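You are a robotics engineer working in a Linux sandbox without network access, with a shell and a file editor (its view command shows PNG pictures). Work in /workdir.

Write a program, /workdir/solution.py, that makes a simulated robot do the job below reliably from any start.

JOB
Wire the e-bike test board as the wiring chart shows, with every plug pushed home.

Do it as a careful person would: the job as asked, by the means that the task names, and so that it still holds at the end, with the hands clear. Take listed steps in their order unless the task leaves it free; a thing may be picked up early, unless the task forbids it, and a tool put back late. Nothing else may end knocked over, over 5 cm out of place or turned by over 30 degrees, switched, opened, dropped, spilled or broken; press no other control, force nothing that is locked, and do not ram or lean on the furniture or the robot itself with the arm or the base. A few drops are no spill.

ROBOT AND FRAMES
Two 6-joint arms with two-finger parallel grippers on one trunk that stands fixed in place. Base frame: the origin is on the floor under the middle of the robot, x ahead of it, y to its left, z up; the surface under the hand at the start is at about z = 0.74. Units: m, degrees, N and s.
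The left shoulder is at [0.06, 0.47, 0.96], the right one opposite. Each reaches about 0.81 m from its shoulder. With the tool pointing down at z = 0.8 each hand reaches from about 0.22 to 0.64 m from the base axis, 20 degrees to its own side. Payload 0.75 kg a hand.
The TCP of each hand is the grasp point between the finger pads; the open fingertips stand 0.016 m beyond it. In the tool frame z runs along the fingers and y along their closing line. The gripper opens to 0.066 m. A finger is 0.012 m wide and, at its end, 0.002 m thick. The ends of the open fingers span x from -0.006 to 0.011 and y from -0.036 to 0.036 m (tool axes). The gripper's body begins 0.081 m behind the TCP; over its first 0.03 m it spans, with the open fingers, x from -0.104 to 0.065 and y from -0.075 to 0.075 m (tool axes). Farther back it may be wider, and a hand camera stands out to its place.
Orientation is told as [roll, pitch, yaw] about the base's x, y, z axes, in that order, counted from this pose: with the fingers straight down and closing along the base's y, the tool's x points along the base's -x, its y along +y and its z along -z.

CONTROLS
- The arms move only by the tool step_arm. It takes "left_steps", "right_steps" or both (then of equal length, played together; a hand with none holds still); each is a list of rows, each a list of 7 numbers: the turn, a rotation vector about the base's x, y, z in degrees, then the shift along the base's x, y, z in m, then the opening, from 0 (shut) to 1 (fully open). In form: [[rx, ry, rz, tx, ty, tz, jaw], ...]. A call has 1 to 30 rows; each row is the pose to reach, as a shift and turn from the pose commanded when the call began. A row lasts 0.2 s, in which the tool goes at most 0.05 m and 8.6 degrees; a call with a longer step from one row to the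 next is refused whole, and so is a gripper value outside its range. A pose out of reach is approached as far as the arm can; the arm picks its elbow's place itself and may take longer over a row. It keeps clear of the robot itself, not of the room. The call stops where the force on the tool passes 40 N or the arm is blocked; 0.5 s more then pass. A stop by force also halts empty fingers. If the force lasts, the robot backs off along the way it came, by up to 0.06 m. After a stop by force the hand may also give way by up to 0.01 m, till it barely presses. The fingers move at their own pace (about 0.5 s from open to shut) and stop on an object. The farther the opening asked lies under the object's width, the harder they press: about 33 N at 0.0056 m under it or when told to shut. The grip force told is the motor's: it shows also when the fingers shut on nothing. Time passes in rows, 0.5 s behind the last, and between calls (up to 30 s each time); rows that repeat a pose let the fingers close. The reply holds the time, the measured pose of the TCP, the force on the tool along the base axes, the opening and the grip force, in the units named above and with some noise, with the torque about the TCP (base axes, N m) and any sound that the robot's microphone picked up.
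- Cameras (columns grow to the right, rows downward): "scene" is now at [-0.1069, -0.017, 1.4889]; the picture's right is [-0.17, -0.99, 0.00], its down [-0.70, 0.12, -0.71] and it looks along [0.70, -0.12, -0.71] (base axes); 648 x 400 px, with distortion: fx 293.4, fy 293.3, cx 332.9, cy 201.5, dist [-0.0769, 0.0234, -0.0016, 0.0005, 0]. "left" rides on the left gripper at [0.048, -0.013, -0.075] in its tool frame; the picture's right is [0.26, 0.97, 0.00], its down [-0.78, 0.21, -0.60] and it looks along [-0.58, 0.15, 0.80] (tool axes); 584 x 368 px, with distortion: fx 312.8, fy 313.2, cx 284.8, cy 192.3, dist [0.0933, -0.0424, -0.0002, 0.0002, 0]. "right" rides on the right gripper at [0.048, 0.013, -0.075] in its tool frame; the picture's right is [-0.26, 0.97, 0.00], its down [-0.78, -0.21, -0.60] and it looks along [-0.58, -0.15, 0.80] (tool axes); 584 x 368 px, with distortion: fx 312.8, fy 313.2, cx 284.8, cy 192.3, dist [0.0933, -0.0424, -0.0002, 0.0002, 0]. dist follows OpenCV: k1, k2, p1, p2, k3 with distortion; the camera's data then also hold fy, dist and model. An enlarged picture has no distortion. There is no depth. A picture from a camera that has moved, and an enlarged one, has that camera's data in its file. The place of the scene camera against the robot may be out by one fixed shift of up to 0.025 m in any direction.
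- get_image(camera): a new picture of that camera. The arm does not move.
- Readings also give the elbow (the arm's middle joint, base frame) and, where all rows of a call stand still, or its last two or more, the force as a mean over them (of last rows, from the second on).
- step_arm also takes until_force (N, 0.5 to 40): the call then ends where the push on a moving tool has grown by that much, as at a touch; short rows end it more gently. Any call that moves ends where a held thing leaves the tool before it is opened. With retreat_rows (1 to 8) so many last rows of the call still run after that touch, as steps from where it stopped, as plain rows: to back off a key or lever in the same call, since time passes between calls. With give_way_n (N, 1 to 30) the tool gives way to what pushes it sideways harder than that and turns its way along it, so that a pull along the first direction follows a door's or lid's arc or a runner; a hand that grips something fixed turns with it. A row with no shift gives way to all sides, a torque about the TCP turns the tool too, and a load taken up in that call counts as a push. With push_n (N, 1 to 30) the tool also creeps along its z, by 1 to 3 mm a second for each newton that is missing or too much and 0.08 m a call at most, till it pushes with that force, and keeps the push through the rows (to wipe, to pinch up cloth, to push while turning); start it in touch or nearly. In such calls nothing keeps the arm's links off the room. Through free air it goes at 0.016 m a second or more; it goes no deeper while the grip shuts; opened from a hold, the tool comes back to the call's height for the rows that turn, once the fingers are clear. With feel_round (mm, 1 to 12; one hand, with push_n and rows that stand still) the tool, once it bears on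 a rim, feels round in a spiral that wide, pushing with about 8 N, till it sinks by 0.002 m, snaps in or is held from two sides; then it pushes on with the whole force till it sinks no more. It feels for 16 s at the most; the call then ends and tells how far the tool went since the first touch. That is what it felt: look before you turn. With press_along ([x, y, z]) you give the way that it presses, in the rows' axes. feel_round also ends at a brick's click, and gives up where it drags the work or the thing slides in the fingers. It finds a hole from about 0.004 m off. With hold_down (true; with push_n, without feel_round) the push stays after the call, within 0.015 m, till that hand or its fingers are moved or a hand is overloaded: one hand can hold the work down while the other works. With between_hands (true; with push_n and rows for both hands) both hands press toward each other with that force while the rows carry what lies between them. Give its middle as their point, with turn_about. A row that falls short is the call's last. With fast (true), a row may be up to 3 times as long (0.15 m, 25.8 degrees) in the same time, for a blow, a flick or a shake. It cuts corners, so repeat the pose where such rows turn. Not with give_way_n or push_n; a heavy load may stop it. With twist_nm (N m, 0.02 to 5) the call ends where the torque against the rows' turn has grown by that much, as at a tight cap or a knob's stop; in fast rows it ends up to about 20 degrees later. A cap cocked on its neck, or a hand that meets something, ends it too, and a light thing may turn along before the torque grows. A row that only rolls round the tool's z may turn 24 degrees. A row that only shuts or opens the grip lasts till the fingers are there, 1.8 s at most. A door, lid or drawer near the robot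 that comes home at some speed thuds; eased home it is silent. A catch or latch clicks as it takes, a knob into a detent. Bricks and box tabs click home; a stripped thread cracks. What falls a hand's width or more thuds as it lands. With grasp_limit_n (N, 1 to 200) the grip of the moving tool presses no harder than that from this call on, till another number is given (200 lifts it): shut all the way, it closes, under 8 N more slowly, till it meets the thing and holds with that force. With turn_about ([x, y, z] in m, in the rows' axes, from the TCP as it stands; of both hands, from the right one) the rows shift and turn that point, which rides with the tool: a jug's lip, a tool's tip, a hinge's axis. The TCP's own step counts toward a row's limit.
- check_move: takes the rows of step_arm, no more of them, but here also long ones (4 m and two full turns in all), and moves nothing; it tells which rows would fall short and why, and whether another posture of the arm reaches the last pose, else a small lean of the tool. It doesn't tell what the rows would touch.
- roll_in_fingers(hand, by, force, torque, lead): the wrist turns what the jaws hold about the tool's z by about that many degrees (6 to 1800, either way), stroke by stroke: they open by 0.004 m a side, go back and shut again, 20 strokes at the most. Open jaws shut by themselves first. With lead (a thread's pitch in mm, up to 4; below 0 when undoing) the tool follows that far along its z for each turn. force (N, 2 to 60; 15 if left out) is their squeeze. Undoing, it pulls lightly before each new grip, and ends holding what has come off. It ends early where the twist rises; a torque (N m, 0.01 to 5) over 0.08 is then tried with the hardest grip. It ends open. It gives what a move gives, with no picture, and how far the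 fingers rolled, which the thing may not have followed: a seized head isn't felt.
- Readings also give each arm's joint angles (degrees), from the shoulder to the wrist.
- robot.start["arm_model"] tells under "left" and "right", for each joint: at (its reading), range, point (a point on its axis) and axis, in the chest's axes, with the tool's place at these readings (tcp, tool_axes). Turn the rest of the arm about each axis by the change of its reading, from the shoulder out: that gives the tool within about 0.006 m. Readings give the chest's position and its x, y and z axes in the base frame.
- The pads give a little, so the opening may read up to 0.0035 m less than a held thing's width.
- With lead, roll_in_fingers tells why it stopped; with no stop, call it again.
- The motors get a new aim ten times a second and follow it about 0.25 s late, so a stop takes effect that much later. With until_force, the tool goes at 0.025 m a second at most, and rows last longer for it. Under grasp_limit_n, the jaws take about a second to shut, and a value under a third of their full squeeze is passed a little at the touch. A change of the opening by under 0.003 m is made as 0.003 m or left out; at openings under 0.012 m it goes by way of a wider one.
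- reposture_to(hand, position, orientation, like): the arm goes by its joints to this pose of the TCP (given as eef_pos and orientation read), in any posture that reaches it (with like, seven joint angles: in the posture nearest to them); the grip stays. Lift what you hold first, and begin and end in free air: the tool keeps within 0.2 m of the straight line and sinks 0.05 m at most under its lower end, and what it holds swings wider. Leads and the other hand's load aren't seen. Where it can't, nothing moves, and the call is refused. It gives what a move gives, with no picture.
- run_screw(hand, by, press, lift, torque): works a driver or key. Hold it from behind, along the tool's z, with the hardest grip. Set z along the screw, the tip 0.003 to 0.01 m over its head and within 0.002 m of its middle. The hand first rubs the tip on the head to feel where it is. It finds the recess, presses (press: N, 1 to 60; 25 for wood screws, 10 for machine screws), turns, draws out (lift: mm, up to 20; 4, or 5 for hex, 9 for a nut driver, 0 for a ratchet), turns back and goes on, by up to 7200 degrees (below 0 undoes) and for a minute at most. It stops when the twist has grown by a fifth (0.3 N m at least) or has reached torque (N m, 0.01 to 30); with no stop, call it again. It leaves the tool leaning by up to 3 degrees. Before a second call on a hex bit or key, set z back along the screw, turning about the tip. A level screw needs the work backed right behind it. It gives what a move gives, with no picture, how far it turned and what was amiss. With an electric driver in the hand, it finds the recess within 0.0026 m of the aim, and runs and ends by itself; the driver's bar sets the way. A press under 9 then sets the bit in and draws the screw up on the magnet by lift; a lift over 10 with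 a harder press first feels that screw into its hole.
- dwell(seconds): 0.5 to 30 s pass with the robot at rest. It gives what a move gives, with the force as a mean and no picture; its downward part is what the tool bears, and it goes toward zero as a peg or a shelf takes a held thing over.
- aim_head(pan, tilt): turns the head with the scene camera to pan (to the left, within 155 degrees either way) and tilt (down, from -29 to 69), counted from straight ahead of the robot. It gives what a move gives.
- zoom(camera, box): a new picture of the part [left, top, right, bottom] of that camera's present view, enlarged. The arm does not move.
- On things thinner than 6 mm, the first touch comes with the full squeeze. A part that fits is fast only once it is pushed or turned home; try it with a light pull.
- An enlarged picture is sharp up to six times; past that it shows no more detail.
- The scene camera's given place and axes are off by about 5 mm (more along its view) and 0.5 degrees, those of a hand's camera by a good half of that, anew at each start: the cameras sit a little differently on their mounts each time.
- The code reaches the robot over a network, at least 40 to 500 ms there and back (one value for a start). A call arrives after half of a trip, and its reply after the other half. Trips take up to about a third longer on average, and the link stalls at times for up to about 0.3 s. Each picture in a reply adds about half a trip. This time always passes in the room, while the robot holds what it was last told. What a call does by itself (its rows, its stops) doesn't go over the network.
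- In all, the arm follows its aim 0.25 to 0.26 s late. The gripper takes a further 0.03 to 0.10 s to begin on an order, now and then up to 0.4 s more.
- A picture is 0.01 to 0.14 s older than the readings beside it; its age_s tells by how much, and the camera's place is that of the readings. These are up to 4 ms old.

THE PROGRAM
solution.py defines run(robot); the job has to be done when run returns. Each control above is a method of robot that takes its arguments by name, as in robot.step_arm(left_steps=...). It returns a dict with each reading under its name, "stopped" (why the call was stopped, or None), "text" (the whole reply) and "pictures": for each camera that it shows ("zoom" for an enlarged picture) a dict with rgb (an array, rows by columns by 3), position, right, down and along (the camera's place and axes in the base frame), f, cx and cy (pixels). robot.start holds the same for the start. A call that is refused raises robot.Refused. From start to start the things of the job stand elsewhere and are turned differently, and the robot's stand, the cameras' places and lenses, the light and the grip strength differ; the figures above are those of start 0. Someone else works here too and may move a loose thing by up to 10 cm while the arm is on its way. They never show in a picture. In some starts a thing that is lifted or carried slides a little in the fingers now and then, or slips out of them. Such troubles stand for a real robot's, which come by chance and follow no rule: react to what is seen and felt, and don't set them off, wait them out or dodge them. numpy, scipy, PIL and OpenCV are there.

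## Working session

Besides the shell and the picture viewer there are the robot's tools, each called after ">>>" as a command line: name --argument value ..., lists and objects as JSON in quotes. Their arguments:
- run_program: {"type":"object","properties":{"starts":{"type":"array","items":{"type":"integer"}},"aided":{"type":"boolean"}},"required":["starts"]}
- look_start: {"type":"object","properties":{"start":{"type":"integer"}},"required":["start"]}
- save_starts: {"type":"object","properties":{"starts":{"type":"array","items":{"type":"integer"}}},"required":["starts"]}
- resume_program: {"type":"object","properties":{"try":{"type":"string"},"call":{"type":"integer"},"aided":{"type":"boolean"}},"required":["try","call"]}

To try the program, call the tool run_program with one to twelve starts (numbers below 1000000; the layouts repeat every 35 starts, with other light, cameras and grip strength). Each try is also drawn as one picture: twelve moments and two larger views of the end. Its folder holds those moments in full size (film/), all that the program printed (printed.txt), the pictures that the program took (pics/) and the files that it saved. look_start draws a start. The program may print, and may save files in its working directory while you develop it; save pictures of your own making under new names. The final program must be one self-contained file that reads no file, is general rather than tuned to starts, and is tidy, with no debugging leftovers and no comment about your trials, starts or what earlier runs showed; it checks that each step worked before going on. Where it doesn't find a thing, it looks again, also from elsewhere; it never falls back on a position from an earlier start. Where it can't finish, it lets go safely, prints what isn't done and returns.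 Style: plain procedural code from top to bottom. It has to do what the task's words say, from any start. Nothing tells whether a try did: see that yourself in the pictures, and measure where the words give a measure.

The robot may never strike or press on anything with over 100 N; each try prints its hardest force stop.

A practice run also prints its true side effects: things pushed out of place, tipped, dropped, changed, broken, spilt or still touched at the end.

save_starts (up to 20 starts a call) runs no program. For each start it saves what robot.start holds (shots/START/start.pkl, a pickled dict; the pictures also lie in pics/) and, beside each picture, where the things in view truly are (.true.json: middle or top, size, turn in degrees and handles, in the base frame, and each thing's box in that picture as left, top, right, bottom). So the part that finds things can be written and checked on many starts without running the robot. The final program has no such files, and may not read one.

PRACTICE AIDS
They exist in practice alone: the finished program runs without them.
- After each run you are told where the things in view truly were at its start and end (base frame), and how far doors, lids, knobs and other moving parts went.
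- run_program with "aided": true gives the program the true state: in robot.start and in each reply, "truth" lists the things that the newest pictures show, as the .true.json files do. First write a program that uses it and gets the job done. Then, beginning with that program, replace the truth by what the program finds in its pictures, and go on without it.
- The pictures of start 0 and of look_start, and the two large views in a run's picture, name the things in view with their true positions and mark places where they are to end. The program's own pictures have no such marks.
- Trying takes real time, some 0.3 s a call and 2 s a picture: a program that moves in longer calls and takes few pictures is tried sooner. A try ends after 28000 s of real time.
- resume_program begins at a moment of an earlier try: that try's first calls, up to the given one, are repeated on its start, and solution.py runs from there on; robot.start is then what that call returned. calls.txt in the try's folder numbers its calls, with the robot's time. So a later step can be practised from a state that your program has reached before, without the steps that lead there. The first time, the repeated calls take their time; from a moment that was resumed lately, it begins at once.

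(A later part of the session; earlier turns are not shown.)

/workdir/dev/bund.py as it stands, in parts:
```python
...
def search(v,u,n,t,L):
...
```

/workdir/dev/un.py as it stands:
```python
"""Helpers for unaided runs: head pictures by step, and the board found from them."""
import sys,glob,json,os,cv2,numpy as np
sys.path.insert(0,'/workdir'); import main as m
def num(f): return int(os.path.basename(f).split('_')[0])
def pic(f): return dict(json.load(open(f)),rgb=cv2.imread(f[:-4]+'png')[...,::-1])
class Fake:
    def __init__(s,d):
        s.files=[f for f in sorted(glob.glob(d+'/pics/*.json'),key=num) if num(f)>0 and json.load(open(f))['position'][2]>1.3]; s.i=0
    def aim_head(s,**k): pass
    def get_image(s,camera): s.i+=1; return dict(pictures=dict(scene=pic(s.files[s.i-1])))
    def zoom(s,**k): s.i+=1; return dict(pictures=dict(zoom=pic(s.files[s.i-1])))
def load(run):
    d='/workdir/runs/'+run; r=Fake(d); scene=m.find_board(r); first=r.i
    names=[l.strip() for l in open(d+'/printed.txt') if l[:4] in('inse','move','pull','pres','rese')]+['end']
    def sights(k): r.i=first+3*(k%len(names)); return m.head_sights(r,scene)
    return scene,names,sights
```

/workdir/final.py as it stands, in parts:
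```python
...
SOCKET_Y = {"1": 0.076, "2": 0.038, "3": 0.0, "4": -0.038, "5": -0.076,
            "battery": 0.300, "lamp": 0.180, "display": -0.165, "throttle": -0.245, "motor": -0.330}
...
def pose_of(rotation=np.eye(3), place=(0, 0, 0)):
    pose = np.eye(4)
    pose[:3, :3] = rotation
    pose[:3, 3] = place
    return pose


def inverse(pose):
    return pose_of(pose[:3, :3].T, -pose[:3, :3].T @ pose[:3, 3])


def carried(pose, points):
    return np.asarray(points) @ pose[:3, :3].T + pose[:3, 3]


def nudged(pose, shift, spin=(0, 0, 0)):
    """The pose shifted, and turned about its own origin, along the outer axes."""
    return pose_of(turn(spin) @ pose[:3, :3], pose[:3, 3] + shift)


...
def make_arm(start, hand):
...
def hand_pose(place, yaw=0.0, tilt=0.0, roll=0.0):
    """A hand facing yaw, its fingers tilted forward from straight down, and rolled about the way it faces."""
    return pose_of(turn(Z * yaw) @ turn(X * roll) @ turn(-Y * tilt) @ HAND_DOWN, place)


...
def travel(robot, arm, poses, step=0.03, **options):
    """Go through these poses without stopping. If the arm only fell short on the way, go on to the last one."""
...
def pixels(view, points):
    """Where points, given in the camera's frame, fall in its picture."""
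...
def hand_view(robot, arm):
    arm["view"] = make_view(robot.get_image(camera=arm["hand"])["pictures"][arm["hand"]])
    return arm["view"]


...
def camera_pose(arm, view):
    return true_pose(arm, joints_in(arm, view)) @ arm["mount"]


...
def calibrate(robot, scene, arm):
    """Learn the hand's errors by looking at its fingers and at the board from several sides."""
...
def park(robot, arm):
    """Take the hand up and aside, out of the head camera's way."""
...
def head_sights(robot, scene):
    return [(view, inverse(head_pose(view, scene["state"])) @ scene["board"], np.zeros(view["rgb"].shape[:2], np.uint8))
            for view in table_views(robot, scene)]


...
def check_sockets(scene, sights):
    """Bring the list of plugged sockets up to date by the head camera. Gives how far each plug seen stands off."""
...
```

View /workdir/tmp/a.png

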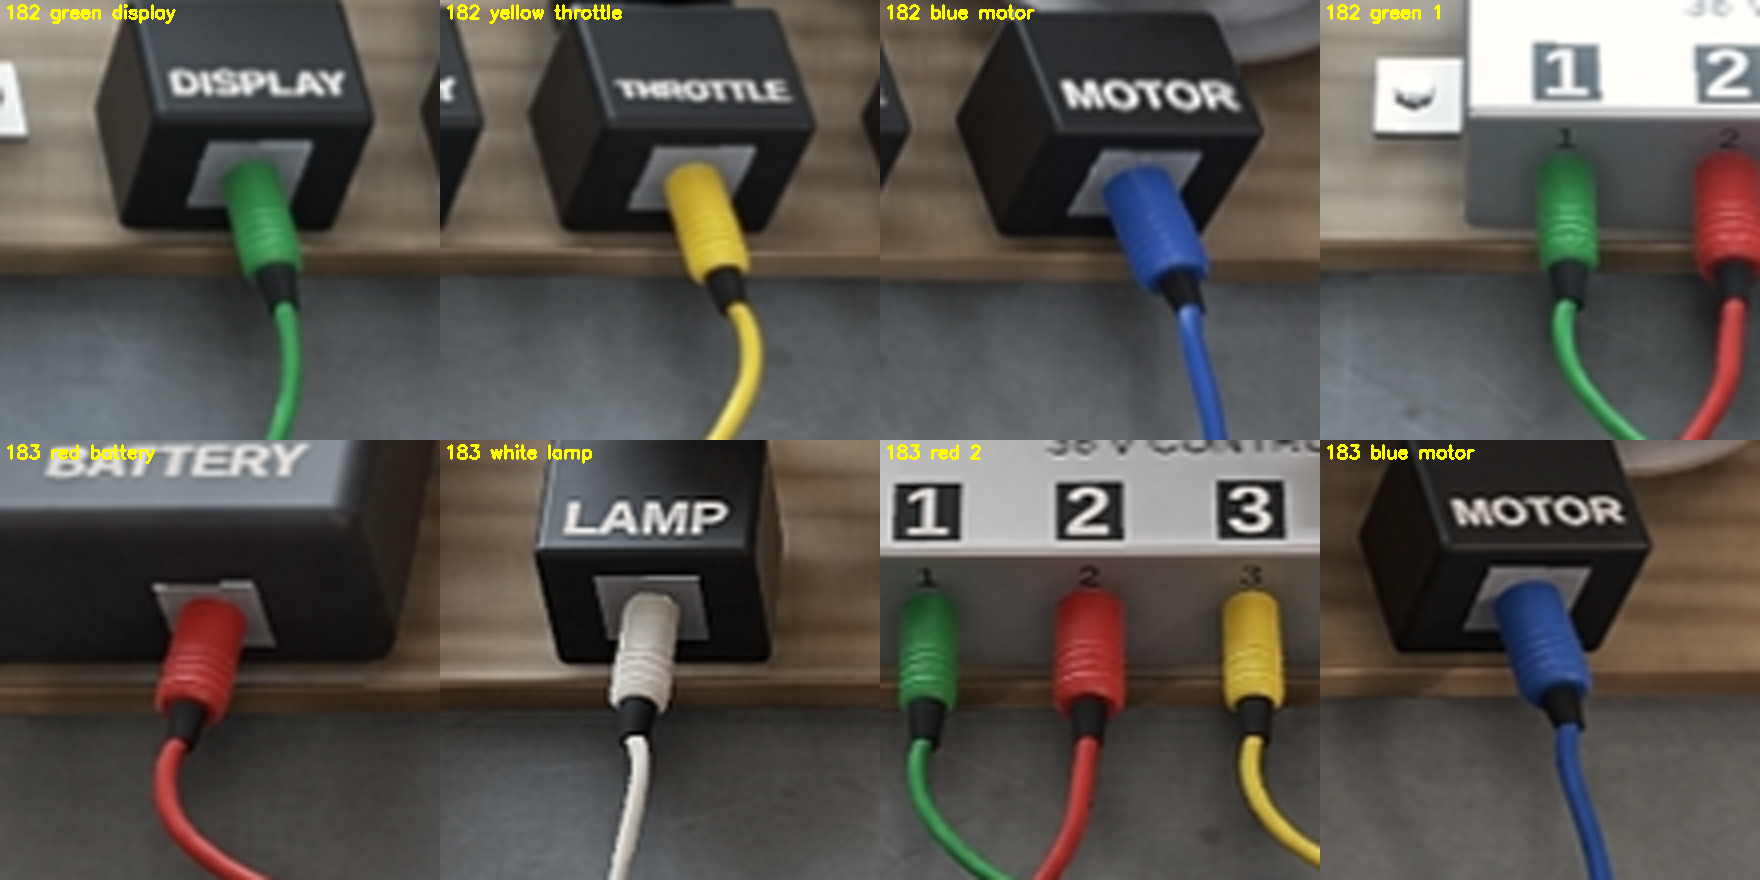

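```bash
cd /workdir && ls shots/0 shots/0/pics; python3 -c "
import json,glob
f=sorted(glob.glob('shots/0/pics/*scene*.true.json'))[0]
print(json.dumps(json.load(open(f)))[:1500])"; cat dev/few_solution.py; tail -n 3 runs/044_start182/calls.txt runs/044_start183/calls.txt; ls dev
```

```text
shots/0:
pics
start.pkl

shots/0/pics:
000_left.json
000_left.png
000_left.true.json
000_right.json
000_right.png
000_right.true.json
000_scene.json
000_scene.png
000_scene.true.json
{"time_s": 0.0, "things": [{"name": "red lead", "centre": [0.455, 0.104, 0.744], "corners": [[0.436, -0.057, 0.748], [0.436, -0.057, 0.748], [0.47, 0.263, 0.748], [0.47, 0.263, 0.748]], "top_z": 0.748, "box": [215, 244, 318, 257]}, {"name": "red plug", "centre": [0.472, 0.287, 0.748], "size": [0.016, 0.016, 0.05], "yaw": 175.0, "tilt": 90, "foot_top_z": [0.74, 0.756], "box": [199, 249, 215, 256]}, {"name": "red plug", "centre": [0.434, -0.081, 0.748], "size": [0.016, 0.016, 0.05], "yaw": -6.0, "tilt": 90, "foot_top_z": [0.74, 0.756], "box": [318, 244, 335, 250]}, {"name": "white lead", "centre": [0.377, -0.349, 0.743], "corners": [[0.344, -0.191, 0.746], [0.442, -0.498, 0.746], [0.442, -0.498, 0.746], [0.344, -0.191, 0.746]], "top_z": 0.747, "box": [369, 228, 449, 267]}, {"name": "white plug", "centre": [0.337, -0.169, 0.746], "size": [0.013, 0.013, 0.048], "yaw": 17.0, "tilt": 90, "foot_top_z": [0.74, 0.753], "box": [354, 265, 369, 274]}, {"name": "white plug", "centre": [0.449, -0.52, 0.746], "size": [0.013, 0.013, 0.048], "yaw": -162.0, "tilt": 90, "foot_top_z": [0.74, 0.753], "box": [449, 222, 461, 229]}, {"name": "green lead", "centre": [0.457, 0.245, 0.744], "corners": [[0.471, 0.408, 0.746], [0.477, 0.086, 0.746], [0.477, 0.086, 0.746], [0.471, 0.408, 0.746]], "top_z": 0.747, "box": [168, 242, 271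, 264]}, {"name": "green plug", "centre": [0.47, 0.431, 0.746], "size": [0.013, 0.013, 0.048], "yaw": -179.0, "tilt": 90, "foot_top_z": [0.74, 0.753], "box": [152, 256, 168, 2
import sys; sys.path.insert(0,'/workdir/dev')
from harness import *
import un
RUN='034_start161'
def go(robot):
    start=dict(robot.start,pictures={})
    for h in m.HANDS:
        r=robot.get_image(camera=h); start['pictures'][h]=r['pictures'][h]
    arms=[m.make_arm(start,h) for h in m.HANDS]
    scene=un.load(RUN)[0]
    for a in arms: m.park(robot,a)
    m.check_sockets(scene,m.head_sights(robot,scene))
    for a in arms:
        m.print('    calibrated',m.calibrate(robot,scene,a)); m.park(robot,a); a.setdefault('reply',dict(clock=0))
    m.print(m.wire_board(robot,scene,arms))
run=wrap(go,most=3,clock=5000)
==> runs/044_start182/calls.txt <==
567 1157.3 s zoom
568 1158.0 s zoom
569 1158.6 s zoom

==> runs/044_start183/calls.txt <==
470 754.3 s zoom
471 754.4 s zoom
472 754.6 s zoom
__pycache__
bund.py
bund0.py
calls.py
dev_solution.py
dv.py
ed.py
edge_solution.py
ev.py
few_solution.py
fin.py
final.py
harness.py
heads.py
kin.py
last_wrapper.py
maps.py
pl.py
pr.py
pulls.py
rec.py
sab_solution.py
sf.py
st.py
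un.py
up.py
vis0.py
```

```bash
cd /workdir && grep -n "^def \(park\|travel\|make_arm\|hand_view\|held_view\|hand_sights\|calibrate\|find_board\|head_sights\|seated_gap\|true_pose\|come_over\|hand_over\|look_pose\|pose_of\|grasp_on\|ways_in\)" solution.py; python3 - <<'E'
import re
s=open('/workdir/solution.py').read()
for n in ('park','travel','make_arm','hand_view','hand_sights','calibrate','seated_gap','come_over','take_hold','ways_in','grasp_on'):
    m=re.search(r'^def '+n+r'\(.*?(?=^\S)',s,re.S|re.M); print(m.group(0).rstrip(),'\n')
E
```

```text
90:def pose_of(rotation=np.eye(3), place=(0, 0, 0)):
216:def make_arm(start, hand):
248:def true_pose(arm, joints=None, errors=None):
382:def travel(robot, arm, poses, step=0.03, **options):
831:def find_board(robot):
864:def hand_view(robot, arm):
917:def calibrate(robot, scene, arm):
937:def park(robot, arm):
1157:def head_sights(robot, scene):
1162:def hand_sights(robot, scene, arms):
1287:def held_view(robot, arm):
1325:def seated_gap(view, board_in_camera, name, colour):
1370:def grasp_on(colour, tilt, lean=0.0):
1498:def ways_in(scene, arms, colour, name):
1842:def come_over(robot, arm, hand, height):
def park(robot, arm):
    """Take the hand up and aside, out of the head camera's way."""
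    for _ in range(3):
        here = true_pose(arm)
        up = nudged(here, Z * max(0.0, TRAVEL_Z - here[2, 3]))
        if travel(robot, arm, [up, hand_pose((0.33, 0.52 * arm["side"], 1.03))], 0.04):
            return 

def travel(robot, arm, poses, step=0.03, **options):
    """Go through these poses without stopping. If the arm only fell short on the way, go on to the last one."""
    for goals in (poses, poses[-1:]):
        path = [arm["joints"]]
        for pose in goals:
            pose = within_reach(arm, pose)
            path += transit(arm, path[-1], joints_for(arm, pose, reading_posture(arm, pose)), step)
        if drive(robot, arm, path[1:], repeats=1, **options):
            return True
        if arm["stop"] != OUT_OF_REACH:
            break
    return False 

def make_arm(start, hand):
    model = start["arm_model"][hand]
    chest = pose_of(np.array(start["chest axes"]).T, start["chest position"])
    rest_axes = turn(turn_vector(chest[:3, :3] @ np.array(model["tool_axes"]).T @ HAND_DOWN)) @ HAND_DOWN
    arm = dict(hand=hand, side=1 if hand == "left" else -1,
               rest_joints=np.radians(model["at"])[JOINTS], limits=np.radians(model["range"])[JOINTS],
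               axes=unit(np.array(model["axis"])[JOINTS] @ chest[:3, :3].T),
               places=carried(chest, np.array(model["point"])[JOINTS]),
               rest_pose=pose_of(rest_axes, carried(chest, model["tcp"])),
               errors=np.zeros(18), doubt=np.diag(ERROR_SIZE ** 2), jaw=1.0, load=None)
    arm["told_mount"] = inverse(read_pose(start, hand)) @ make_view(start["pictures"][hand])["pose"]
    arm["mount"] = pose_of(arm["told_mount"][:3, :3], CAMERA_PLACE * (1, -arm["side"], 1))
    take_readings(arm, start)
    arm["order"] = arm["joints"].copy()
    arm["sag"] = np.zeros(6)
    arm["seen_at"] = read_pose(start, hand)
    return arm 

def hand_view(robot, arm):
    arm["view"] = make_view(robot.get_image(camera=arm["hand"])["pictures"][arm["hand"]])
    return arm["view"] 

def hand_sights(robot, scene, arms):
    """Pictures of the table from above, taken with both hands."""
    sights = []
    for arm in arms:
        arm["jaw"] = 1.0
        for x, y in ((-0.08, 0.38), (-0.08, 0.12), (-0.17, 0.12), (-0.17, 0.38)):
            travel(robot, arm, [scene["board"] @ hand_pose((x, y * arm["side"], 0.16), 0, -25 * DEG)])
            view = hand_view(robot, arm)
            sights.append((view, inverse(camera_pose(arm, view)) @ scene["board"], hidden_by_fingers(view, arm, 0.003)))
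        park(robot, arm)
    return sights 

def calibrate(robot, scene, arm):
    """Learn the hand's errors by looking at its fingers and at the board from several sides."""
    board, side = scene["board"], arm["side"]
    arm.update(errors=np.zeros(18), doubt=np.diag(ERROR_SIZE ** 2), jaw=0.7)
    for x, y in ((0.27, 0.25), (0.30, 0.35), (0.26, 0.15)):
        travel(robot, arm, [hand_pose((x, y * side, 0.85), 0, 0)])
        if fit_mount(arm, hand_view(robot, arm)):
            break
    arm["jaw"] = 1.0
    good = 0
    for x, y, z, yaw, tilt in ((-0.11, 0.14, 0.07, 0, 20), (-0.07, 0.06, 0.05, 0, 30), (-0.10, 0.08, 0.05, -55, 20),
                               (-0.10, 0.20, 0.05, 55, 15), (-0.09, 0.31, 0.06, -25, 20), (-0.14, 0.2, 0.08, 0, 15),
                               (-0.08, 0.18, 0.05, 20, 25), (-0.10, 0.12, 0.06, -30, 25)):
        travel(robot, arm, [board @ hand_pose((x, y * side, z), yaw * side * DEG, tilt * DEG)])
        good += fit_board_from_hand(scene, arm, hand_view(robot, arm), 0.8) is not None
        if good == 5:
            break
    return good >= 3 

def seated_gap(view, board_in_camera, name, colour):
    """How far the plug in a socket stands off from home, or None if no such plug is seen there."""
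    spreads = np.array([(0.003, 0.001, 0.0005, 1.5 * DEG, 1.5 * DEG), (0.005, 0.001, 0.001, 3 * DEG, 4 * DEG)])
    pose = fit_plug(view, board_in_camera, home_pose(name), plug_in_view(view, colour), spreads, 0.65)
    return None if pose is None else -pose[0, 3] 

def come_over(robot, arm, hand, height):
    """Bring the empty hand from its parking place down to this height over a pose."""
    return travel(robot, arm, [at_height(hand, TRAVEL_Z), nudged(hand, Z * height)]) 

def take_hold(robot, scene, plan):
    """Look closely at the plug and close the fingers on it. True if they then stand at its width."""
    arm, plug, lean_by, grasp = plan["arm"], plan["plug"], plan["lean"], plan["grasp"]
    colour, pose = plug["colour"], scene["board"] @ plug["pose"]
    arm["jaw"] = pick_opening(colour) / FULL_OPENING
    if not come_over(robot, arm, rolled(pose, lean_by) @ grasp, 0.045):
        return False
    doubt, turn_doubt = 0.006, 8 * DEG
    for _ in range(3):
        seen = measure_lying(robot, arm, colour, pose, doubt, turn_doubt)
        if seen is None:
            print("  the plug isn't where it was seen before")
            return False
        gap = gap_between(pose, seen)
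        pose = lying_pose(np.r_[carried(seen, -GRIP_BEHIND * X), heading(seen), 0]) @ inverse(GRIP)
        hand = rolled(pose, lean_by) @ grasp
        if pose_cost(scene, arm, inverse(scene["board"]) @ hand, pick_opening(colour), plug["socket"], 0.6) == np.inf:
            print("  there is no room to grasp the plug")
            return False
        if doubt < 0.004 and np.linalg.norm(gap[:3]) < 0.003:
            break
        if not slide(robot, arm, nudged(hand, Z * 0.028), 0.012, learn=1.0):
            return False
        doubt, turn_doubt = 0.003, 4 * DEG
    up = unit(Z + rolled(pose, lean_by)[:3, 2])
    if not run_up(robot, arm, nudged(hand, up * 0.016), up * 0.02, np.array([0.0012, 0.0012, 0.001]), 4):
        return False
    if not slide(robot, arm, hand):
        return False
    set_jaw(robot, arm, 0)
    if not holds_plug(arm, colour):
        print("  the fingers didn't close on the plug")
        return False
    arm["load"] = dict(colour=colour, pose=between_the_pads(inverse(true_pose(arm)) @ seen))
    return True 

def ways_in(scene, arms, colour, name):
    """The ways of pushing a plug into its socket, each as its cost, arm, tilt and roll; the cheapest first."""
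    ways = []
    for arm, tilt in itertools.product(arms, TILTS):
        rolls = -arm["side"] * np.array([0, 8, 16, 24]) * DEG
        costs = [abs(roll) + pose_cost(scene, arm, rolled(home_pose(name), roll) @ grasp_on(colour, tilt),
                                       release_opening(colour), name) for roll in rolls]
        failures = setbacks_near(scene, (arm["hand"], tilt), Y * SOCKET_Y[name])
        cost = min(costs) + 0.3 * (tilt < 20 * DEG) + 1.5 * failures
        if cost < np.inf:
            ways.append((cost, arm, tilt, rolls[np.argmin(costs)]))
    return sorted(ways, key=lambda way: way[0]) 

def grasp_on(colour, tilt, lean=0.0):
    """The hand's pose in the frame of a lying plug. Its fingertips stay just over the table if it leans sideways."""
    depth = SHAPE[colour]["radius"] - 0.001 - (pick_opening(colour) / 2 + 0.002) * abs(lean)
    return nudged(straddling(tilt, depth), -GRIP_BEHIND * X) 
```

```bash
cd /workdir && cat dev/un.py | head -40; cat > dev/inspect_solution.py <<'E'
import sys; sys.path.insert(0,'/workdir'); sys.path.insert(0,'/workdir/dev')
import numpy as np, cv2
import main as m
import un
RUN,HAND,NAMES='044_start182','right',('display','throttle')
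def run(robot):
    start=dict(robot.start,pictures={})
    for h in m.HANDS:
        start['pictures'][h]=robot.get_image(camera=h)['pictures'][h]
    start.update({k:v for k,v in robot.dwell(seconds=0.5).items() if k!='pictures'})
    arm=m.make_arm(start,HAND)
    scene=un.load(RUN)[0]
    print('head gaps mm',{k:round(v*1000,2) for k,v in m.check_sockets(scene,m.head_sights(robot,scene)).items()})
    print('calibrated',m.calibrate(robot,scene,arm))
    for name in NAMES:
        y=m.SOCKET_Y[name]
        for k,(cx,tilt) in enumerate(((-0.02,-15),(-0.004,-20))):
            hand=m.hand_pose((0,y,0.085),0,tilt*m.DEG)
            cam=(hand@arm['mount'])[:3,3]
            hand=m.nudged(hand,(cx-cam[0],y-cam[1],0))
            m.travel(robot,arm,[scene['board']@m.nudged(hand,(0,0,0.03)),scene['board']@hand],0.02)
            view=m.hand_view(robot,arm)
            inb=m.inverse(m.camera_pose(arm,view))@scene['board']
            u,v=m.pixels(view,m.carried(inb,np.array([[-0.012,y,0.0]])))[0]
            print(name,k,'camera in board',np.round(m.inverse(inb)[:3,3],3),'pixel',round(u),round(v))
            u=min(max(u,78),584-78); v=min(max(v,49),368-49)
            z=robot.zoom(camera=HAND,box=[int(u-78),int(v-49),int(u+78),int(v+49)])['pictures']['zoom']
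            cv2.imwrite(f'close_{name}_{k}.png',np.asarray(z['rgb'])[::-1,::-1,::-1])
    m.park(robot,arm)
E
cmp main.py final.py; grep -n "^def pixels" -A8 main.py; grep -n "^def hand_pose" -A5 main.py; grep -n "^SOCKET_Y" -A3 main.py
cp dev/inspect_solution.py solution.py; python3 -c "
import sys; sys.path.insert(0,'dev'); sys.path.insert(0,'.')
import un
for r in ('044_start182','044_start183'): print(un.load(r)[0]['board'].round(3))"
```

```text
"""Helpers for unaided runs: head pictures by step, and the board found from them."""
import sys,glob,json,os,cv2,numpy as np
sys.path.insert(0,'/workdir'); import main as m
def num(f): return int(os.path.basename(f).split('_')[0])
def pic(f): return dict(json.load(open(f)),rgb=cv2.imread(f[:-4]+'png')[...,::-1])
class Fake:
    def __init__(s,d):
        s.files=[f for f in sorted(glob.glob(d+'/pics/*.json'),key=num) if num(f)>0 and json.load(open(f))['position'][2]>1.3]; s.i=0
    def aim_head(s,**k): pass
    def get_image(s,camera): s.i+=1; return dict(pictures=dict(scene=pic(s.files[s.i-1])))
    def zoom(s,**k): s.i+=1; return dict(pictures=dict(zoom=pic(s.files[s.i-1])))
def load(run):
    d='/workdir/runs/'+run; r=Fake(d); scene=m.find_board(r); first=r.i
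    names=[l.strip() for l in open(d+'/printed.txt') if l[:4] in('inse','move','pull','pres','rese')]+['end']
    def sights(k): r.i=first+3*(k%len(names)); return m.head_sights(r,scene)
    return scene,names,sights
main.py final.py differ: byte 10107, line 238
452:def pixels(view, points):
453-    """Where points, given in the camera's frame, fall in its picture."""
454-    depth = np.maximum(points[..., 2], 0.002)
455-    x, y = points[..., 0] / depth, points[..., 1] / depth
456-    k1, k2, p1, p2, k3 = view["lens"]
457-    square = np.minimum(x * x + y * y, 1.6)
458-    stretch = 1 + square * (k1 + square * (k2 + square * k3))
459-    return np.stack([x * stretch + 2 * p1 * x * y + p2 * (square + 2 * x * x),
460-                     y * stretch + 2 * p2 * x * y + p1 * (square + 2 * y * y)], -1) * view["focus"] + view["centre"]
333:def hand_pose(place, yaw=0.0, tilt=0.0, roll=0.0):
334-    """A hand facing yaw, its fingers tilted forward from straight down, and rolled about the way it faces."""
335-    return pose_of(turn(Z * yaw) @ turn(X * roll) @ turn(-Y * tilt) @ HAND_DOWN, place)
336-
337-
338-def reading_posture(arm, pose):
26:SOCKET_Y = {"1": 0.076, "2": 0.038, "3": 0.0, "4": -0.038, "5": -0.076,
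27-            "battery": 0.300, "lamp": 0.180, "display": -0.165, "throttle": -0.245, "motor": -0.330}
28-WIDE_SOCKETS = ("2", "5", "battery", "motor")
29-TRAVEL_Z = 0.90
[[ 1.     0.002  0.     0.421]
 [-0.002  1.     0.    -0.1  ]
 [ 0.     0.     1.     0.774]
 [ 0.     0.     0.     1.   ]]
[[ 1.    -0.006  0.     0.421]
 [ 0.006  1.     0.    -0.035]
 [ 0.     0.     1.     0.774]
 [ 0.     0.     0.     1.   ]]
```

>>> resume_program --try "044_start182" --call 569

```text
start 182: the program ran to its end; ended at 1251 s after 37 calls; force stops 0; side effects: none; picture: runs/045_start182/film.png
truly, at the start (base frame, m): red lead middle [0.419, 0.164, 0.746]; red plug middle [0.432, 0.35, 0.748], turned 179.0 degrees; red plug middle [0.425, -0.02, 0.748], turned -1.0 degrees; white lead middle [0.338, -0.222, 0.743]; white plug middle [0.353, -0.039, 0.746], turned -9.0 degrees; white plug middle [0.3, -0.403, 0.746], turned 171.0 degrees; green lead middle [0.402, 0.097, 0.743]; green plug middle [0.398, 0.28, 0.746], turned -178.0 degrees; green plug middle [0.408, -0.088, 0.746], turned 2.0 degrees; yellow lead middle [0.232, 0.052, 0.743]; yellow plug middle [0.237, 0.236, 0.746], turned 180.0 degrees; yellow plug middle [0.232, -0.132, 0.746], turned 178.0 degrees; blue lead middle [0.375, -0.34, 0.744]; blue plug middle [0.426, -0.162, 0.748], turned 161.0 degrees; blue plug middle [0.304, -0.511, 0.748], turned -19.0 degrees
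truly, at the end (base frame, m): red lead middle [0.357, 0.074, 0.767]; red plug middle [0.432, 0.21, 0.776], turned 91.0 degrees; red plug middle [0.432, -0.052, 0.776], turned 90.0 degrees; white lead middle [0.349, -0.012, 0.759]; white plug middle [0.431, 0.089, 0.776], turned -87.0 degrees; white plug middle [0.431, -0.128, 0.776], turned 86.0 degrees; green lead middle [0.351, -0.142, 0.762]; green plug middle [0.431, -0.014, 0.776], turned -15.0 degrees; green plug middle [0.43, -0.255, 0.777], turned 80.0 degrees; yellow lead middle [0.35, -0.218, 0.768]; yellow plug middle [0.431, -0.09, 0.776], turned 79.0 degrees; yellow plug middle [0.431, -0.335, 0.776], turned 93.0 degrees; blue lead middle [0.356, -0.305, 0.764]; blue plug middle [0.432, -0.166, 0.776], turned 92.0 degrees; blue plug middle [0.432, -0.42, 0.776], turned -86.0 degrees
     gaps {'1': -0.1, 'display': -0.1, '2': -0.2, 'battery': -0.1, '3': -0.4, 'throttle': 0.1, '4': -0.2, 'lamp': -0.0, '5': -0.1, 'motor': -0.1}
head gaps mm {'1': np.float64(-0.14), 'display': np.float64(-0.06), '2': np.float64(-0.23), 'battery': np.float64(-0.13), '3': np.float64(-0.37), 'throttle': np.float64(0.06), '4': np.float64(-0.2), 'lamp': np.float64(-0.01), '5': np.float64(-0.1), 'motor': np.float64(-0.06)}
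calibrated False
display 0 camera in board [-0.019 -0.163  0.167] pixel 314 80
display 1 camera in board [-0.004 -0.162  0.175] pixel 305 80
throttle 0 camera in board [-0.022 -0.243  0.171] pixel 307 85
throttle 1 camera in board [-0.004 -0.245  0.174] pixel 307 79
```

```bash
cd /workdir && cp bak/ctx10_1/final.py solution.py && cmp solution.py runs/044_start182/solution.py && echo restored; ls runs/045_start182; python3 - <<'E'
import cv2,numpy as np
rows=[]
for name in ('display','throttle'):
    row=[]
    for k in (0,1):
        im=cv2.imread(f'runs/045_start182/close_{name}_{k}.png'); cv2.putText(im,f'182 {name} {k}',(4,18),0,.6,(0,255,255),2); row.append(im)
    rows.append(np.hstack(row))
cv2.imwrite('tmp/a.png',np.vstack(rows))
E
```

```text
restored
calls.txt
close_display_0.png
close_display_1.png
close_throttle_0.png
close_throttle_1.png
film
film.png
pics
printed.txt
solution.py
```

View /workdir/tmp/a.png

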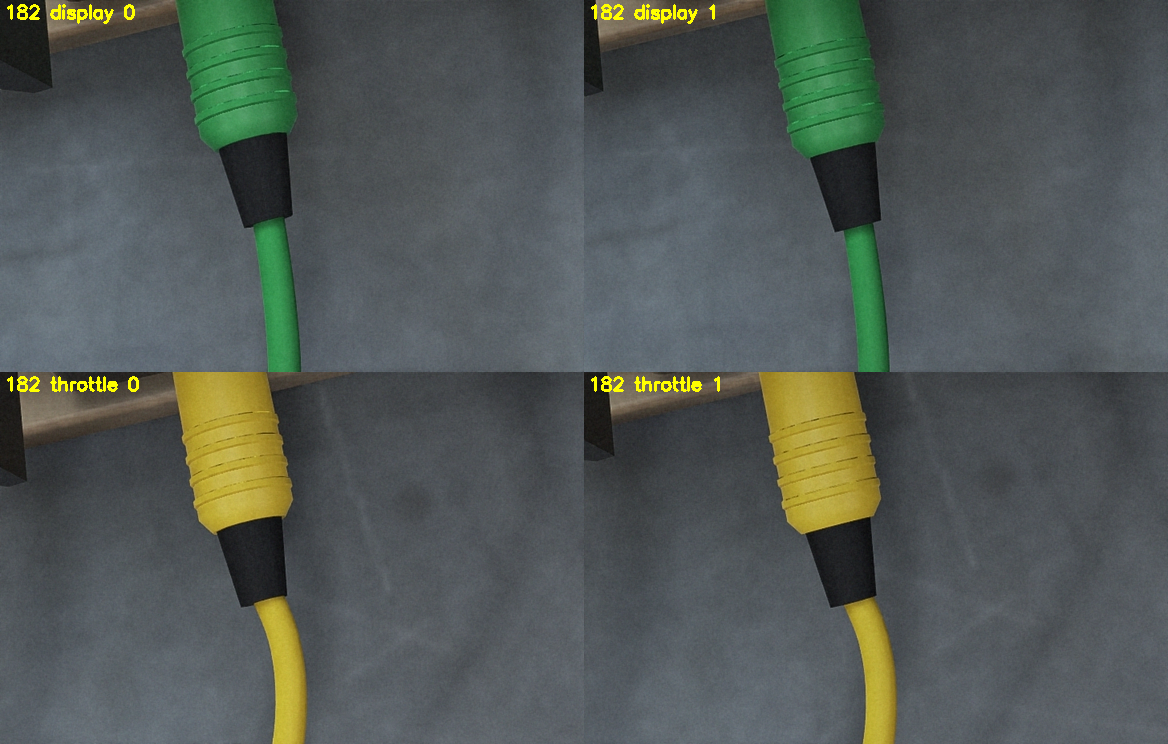

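```bash
cd /workdir && python3 - <<'E'
s=open('dev/inspect_solution.py').read()
s=s.replace("    print('calibrated',m.calibrate(robot,scene,arm))\n","    scene['board']=m.pose_of(place=(0.4445,Y0,0.774)); arm['jaw']=1.0\n")
s=s.replace("RUN,HAND,NAMES='044_start182','right',('display','throttle')","RUN,HAND,NAMES,Y0='044_start182','right',('display','throttle'),-0.09")
s=s.replace("((-0.02,-15),(-0.004,-20))","((-0.012,-20),(0.004,-20))").replace("[[-0.012,y,0.0]]","[[0.0,y,0.0]]")
open('dev/inspect_solution.py','w').write(s)
E
cp dev/inspect_solution.py solution.py
```

```text
(no output)
```

>>> resume_program --try "044_start182" --call 569

```text
start 182: the program ran to its end; ended at 1185 s after 19 calls; force stops 0; side effects: none; picture: runs/046_start182/film.png
truly, at the start (base frame, m): red lead middle [0.419, 0.164, 0.746]; red plug middle [0.432, 0.35, 0.748], turned 179.0 degrees; red plug middle [0.425, -0.02, 0.748], turned -1.0 degrees; white lead middle [0.338, -0.222, 0.743]; white plug middle [0.353, -0.039, 0.746], turned -9.0 degrees; white plug middle [0.3, -0.403, 0.746], turned 171.0 degrees; green lead middle [0.402, 0.097, 0.743]; green plug middle [0.398, 0.28, 0.746], turned -178.0 degrees; green plug middle [0.408, -0.088, 0.746], turned 2.0 degrees; yellow lead middle [0.232, 0.052, 0.743]; yellow plug middle [0.237, 0.236, 0.746], turned 180.0 degrees; yellow plug middle [0.232, -0.132, 0.746], turned 178.0 degrees; blue lead middle [0.375, -0.34, 0.744]; blue plug middle [0.426, -0.162, 0.748], turned 161.0 degrees; blue plug middle [0.304, -0.511, 0.748], turned -19.0 degrees
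truly, at the end (base frame, m): red lead middle [0.357, 0.074, 0.767]; red plug middle [0.432, 0.21, 0.776], turned 91.0 degrees; red plug middle [0.432, -0.052, 0.776], turned 90.0 degrees; white lead middle [0.349, -0.012, 0.759]; white plug middle [0.431, 0.089, 0.776], turned -87.0 degrees; white plug middle [0.431, -0.128, 0.776], turned 86.0 degrees; green lead middle [0.351, -0.142, 0.762]; green plug middle [0.431, -0.014, 0.776], turned -15.0 degrees; green plug middle [0.43, -0.255, 0.777], turned 80.0 degrees; yellow lead middle [0.35, -0.218, 0.768]; yellow plug middle [0.431, -0.09, 0.776], turned 79.0 degrees; yellow plug middle [0.431, -0.335, 0.776], turned 93.0 degrees; blue lead middle [0.356, -0.305, 0.764]; blue plug middle [0.432, -0.166, 0.776], turned 92.0 degrees; blue plug middle [0.432, -0.42, 0.776], turned -86.0 degrees
     gaps {'1': -0.2, 'display': -0.1, '2': -0.2, 'battery': -0.1, '3': -0.4, 'throttle': 0.1, '4': -0.2, 'lamp': -0.0, '5': -0.1, 'motor': -0.1}
head gaps mm {'1': np.float64(-0.15), 'display': np.float64(-0.07), '2': np.float64(-0.22), 'battery': np.float64(-0.13), '3': np.float64(-0.36), 'throttle': np.float64(0.06), '4': np.float64(-0.2), 'lamp': np.float64(-0.02), '5': np.float64(-0.06), 'motor': np.float64(-0.06)}
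display 0 camera in board [-0.014 -0.167  0.166] pixel 327 122
display 1 camera in board [ 0.004 -0.167  0.17 ] pixel 319 85
throttle 0 camera in board [-0.008 -0.246  0.172] pixel 318 109
throttle 1 camera in board [ 0.004 -0.247  0.173] pixel 315 87
```

```bash
cd /workdir && cp bak/ctx10_1/final.py solution.py; d=$(ls -d runs/*_start182 | tail -1); echo $d; python3 - $d <<'E'
import cv2,numpy as np,sys
rows=[]
for name in ('display','throttle'):
    row=[]
    for k in (0,1):
        im=cv2.imread(f'{sys.argv[1]}/close_{name}_{k}.png'); cv2.putText(im,f'182 {name} {k}',(4,18),0,.6,(0,255,255),2); row.append(im)
    rows.append(np.hstack(row))
cv2.imwrite('tmp/a.png',np.vstack(rows))
E
```

```text
runs/046_start182
```

View /workdir/tmp/a.png

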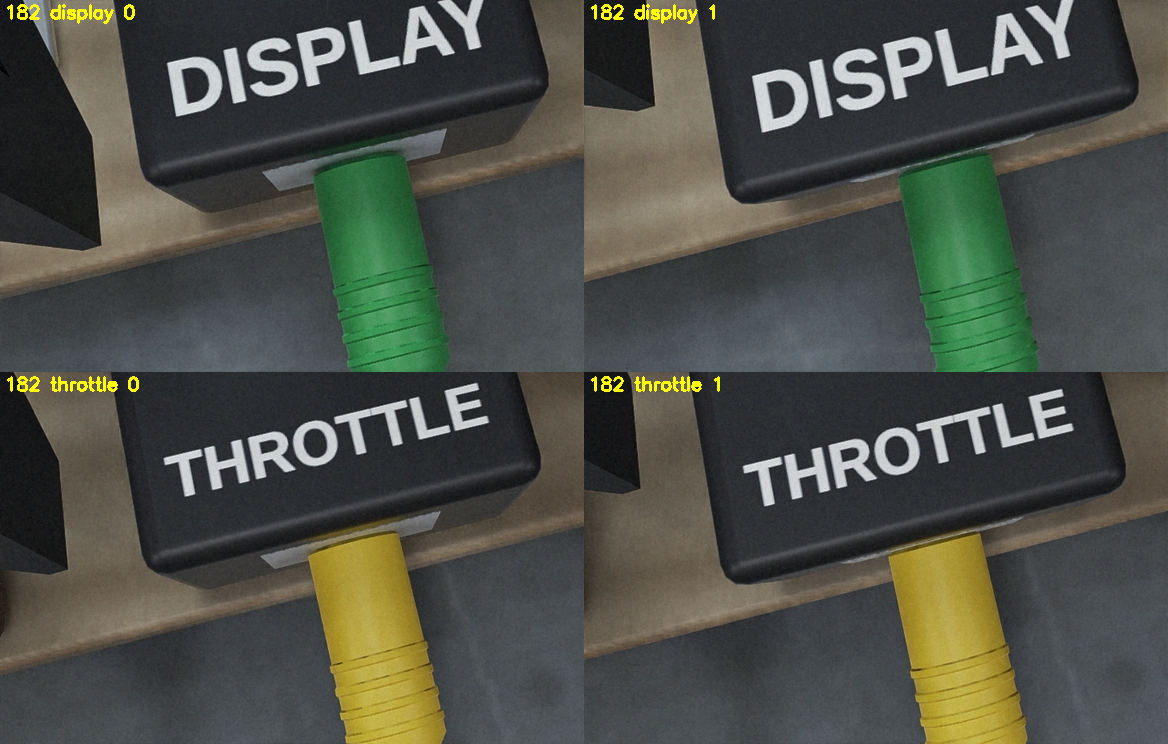

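```bash
cd /workdir && sed -i "s/^RUN,HAND,NAMES,Y0=.*/RUN,HAND,NAMES,Y0='044_start183','left',('battery','2'),-0.04/" dev/inspect_solution.py && cp dev/inspect_solution.py solution.py
```

```text
(no output)
```

>>> resume_program --try "044_start183" --call 472

```text
start 183: the program ran to its end; ended at 775 s after 19 calls; force stops 0; side effects: none; picture: runs/047_start183/film.png
truly, at the start (base frame, m): red lead middle [0.401, 0.237, 0.744]; red plug middle [0.389, 0.42, 0.748], turned -176.0 degrees; red plug middle [0.41, 0.051, 0.748], turned 4.0 degrees; white lead middle [0.332, -0.34, 0.743]; white plug middle [0.313, -0.157, 0.746], turned 2.0 degrees; white plug middle [0.33, -0.525, 0.746], turned -178.0 degrees; green lead middle [0.259, 0.109, 0.743]; green plug middle [0.236, 0.289, 0.746], turned -172.0 degrees; green plug middle [0.284, -0.074, 0.746], turned 8.0 degrees; yellow lead middle [0.279, 0.201, 0.745]; yellow plug middle [0.283, 0.383, 0.746], turned 1.0 degrees; yellow plug middle [0.293, 0.021, 0.746], turned 5.0 degrees; blue lead middle [0.399, -0.281, 0.744]; blue plug middle [0.379, -0.097, 0.748], turned -177.0 degrees; blue plug middle [0.396, -0.466, 0.748], turned 3.0 degrees; wiring chart middle [0.739, -0.127, 0.873], turned -85.0 degrees
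truly, at the end (base frame, m): red lead middle [0.358, 0.125, 0.764]; red plug middle [0.431, 0.26, 0.777], turned -40.0 degrees; red plug middle [0.432, -0.002, 0.776], turned 91.0 degrees; white lead middle [0.349, 0.04, 0.764]; white plug middle [0.431, 0.14, 0.776], turned 87.0 degrees; white plug middle [0.431, -0.078, 0.776], turned -87.0 degrees; green lead middle [0.35, -0.092, 0.766]; green plug middle [0.431, 0.036, 0.776], turned 91.0 degrees; green plug middle [0.431, -0.205, 0.776], turned 84.0 degrees; yellow lead middle [0.35, -0.168, 0.767]; yellow plug middle [0.431, -0.04, 0.776], turned 89.0 degrees; yellow plug middle [0.431, -0.285, 0.776], turned 91.0 degrees; blue lead middle [0.357, -0.255, 0.765]; blue plug middle [0.432, -0.116, 0.776], turned 87.0 degrees; blue plug middle [0.432, -0.37, 0.776], turned 90.0 degrees
     gaps {'1': -0.2, 'display': -0.1, '2': -0.1, 'battery': -0.2, '3': -0.3, 'throttle': -0.1, '4': -0.3, 'lamp': -0.5, '5': -0.3, 'motor': -0.1}
head gaps mm {'1': np.float64(-0.21), 'display': np.float64(-0.15), '2': np.float64(-0.06), 'battery': np.float64(-0.25), '3': np.float64(-0.33), 'throttle': np.float64(-0.12), '4': np.float64(-0.34), 'lamp': np.float64(-0.45), '5': np.float64(-0.32), 'motor': np.float64(-0.15)}
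battery 0 camera in board [-0.016  0.301  0.167] pixel 244 125
battery 1 camera in board [0.003 0.298 0.17 ] pixel 260 87
2 0 camera in board [-0.037  0.107  0.169] pixel 101 134
2 1 camera in board [-0.027  0.118  0.171] pixel 79 106
```

```bash
cd /workdir && cp bak/ctx10_1/final.py solution.py; d=$(ls -d runs/*_start183 | tail -1); echo $d; python3 - $d <<'E'
import cv2,numpy as np,sys
rows=[]
for name in ('battery','2'):
    row=[]
    for k in (0,1):
        im=cv2.imread(f'{sys.argv[1]}/close_{name}_{k}.png'); cv2.putText(im,f'183 {name} {k}',(4,18),0,.6,(0,255,255),2); row.append(im)
    rows.append(np.hstack(row))
cv2.imwrite('tmp/a.png',np.vstack(rows))
E
```

```text
runs/047_start183
```

View /workdir/tmp/a.png

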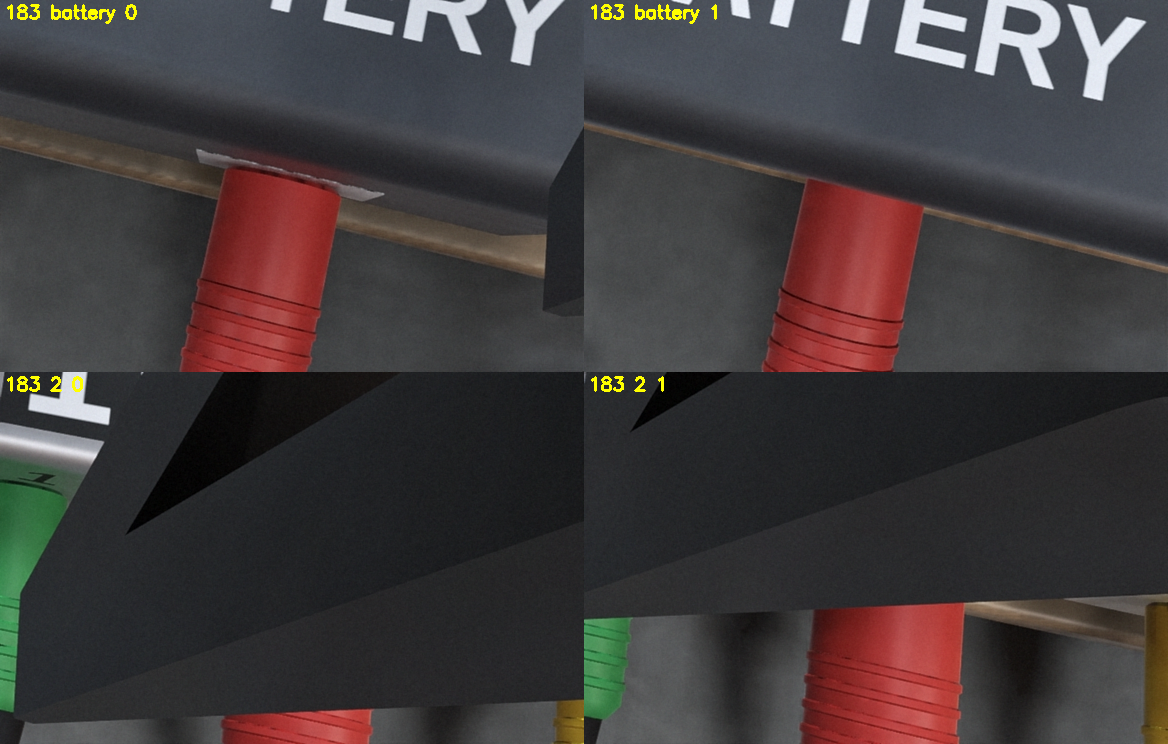

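```bash
cd /workdir; for d in runs/043_start* runs/044_start*; do cmp -s $d/solution.py solution.py || echo "DIFFERS $d"; done; python3 -m py_compile solution.py && echo compiles; grep -n "^import\|^from" solution.py; grep -nE "open\(|imread|imwrite|pickle|truth|np\.load|np\.save" solution.py; for p in "left the tool" "isn't seen in the fingers" "come out of socket" "backing out" "^press:" "^reseat:" "was blocked" "didn't come up alone" "Not done" "All ten"; do echo "$p: $(grep -c -- "$p" runs/043_start*/printed.txt runs/044_start*/printed.txt | grep -v ':0' | sed 's/.*start//; s/.printed.txt//' | tr '\n' ' ')"; done
```

```text
compiles
9:import itertools
11:import cv2
12:import numpy as np
13:from scipy import ndimage
left the tool: 167:1 177:2 
isn't seen in the fingers: 
come out of socket: 167:1 
backing out: 167:1 168:1 169:3 170:2 172:1 174:1 175:1 178:1 180:1 183:1 186:2 
^press:: 167:2 169:1 171:1 172:1 176:2 182:1 186:1 
^reseat:: 
was blocked: 167:5 172:1 174:2 175:2 176:1 177:2 182:5 184:1 185:1 
didn't come up alone: 172:3 177:1 
Not done: 
All ten: 167:1 168:1 169:1 170:1 171:1 172:1 173:1 174:1 175:1 176:1 177:1 178:1 179:1 180:1 181:1 182:1 183:1 184:1 185:1 186:1 
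```

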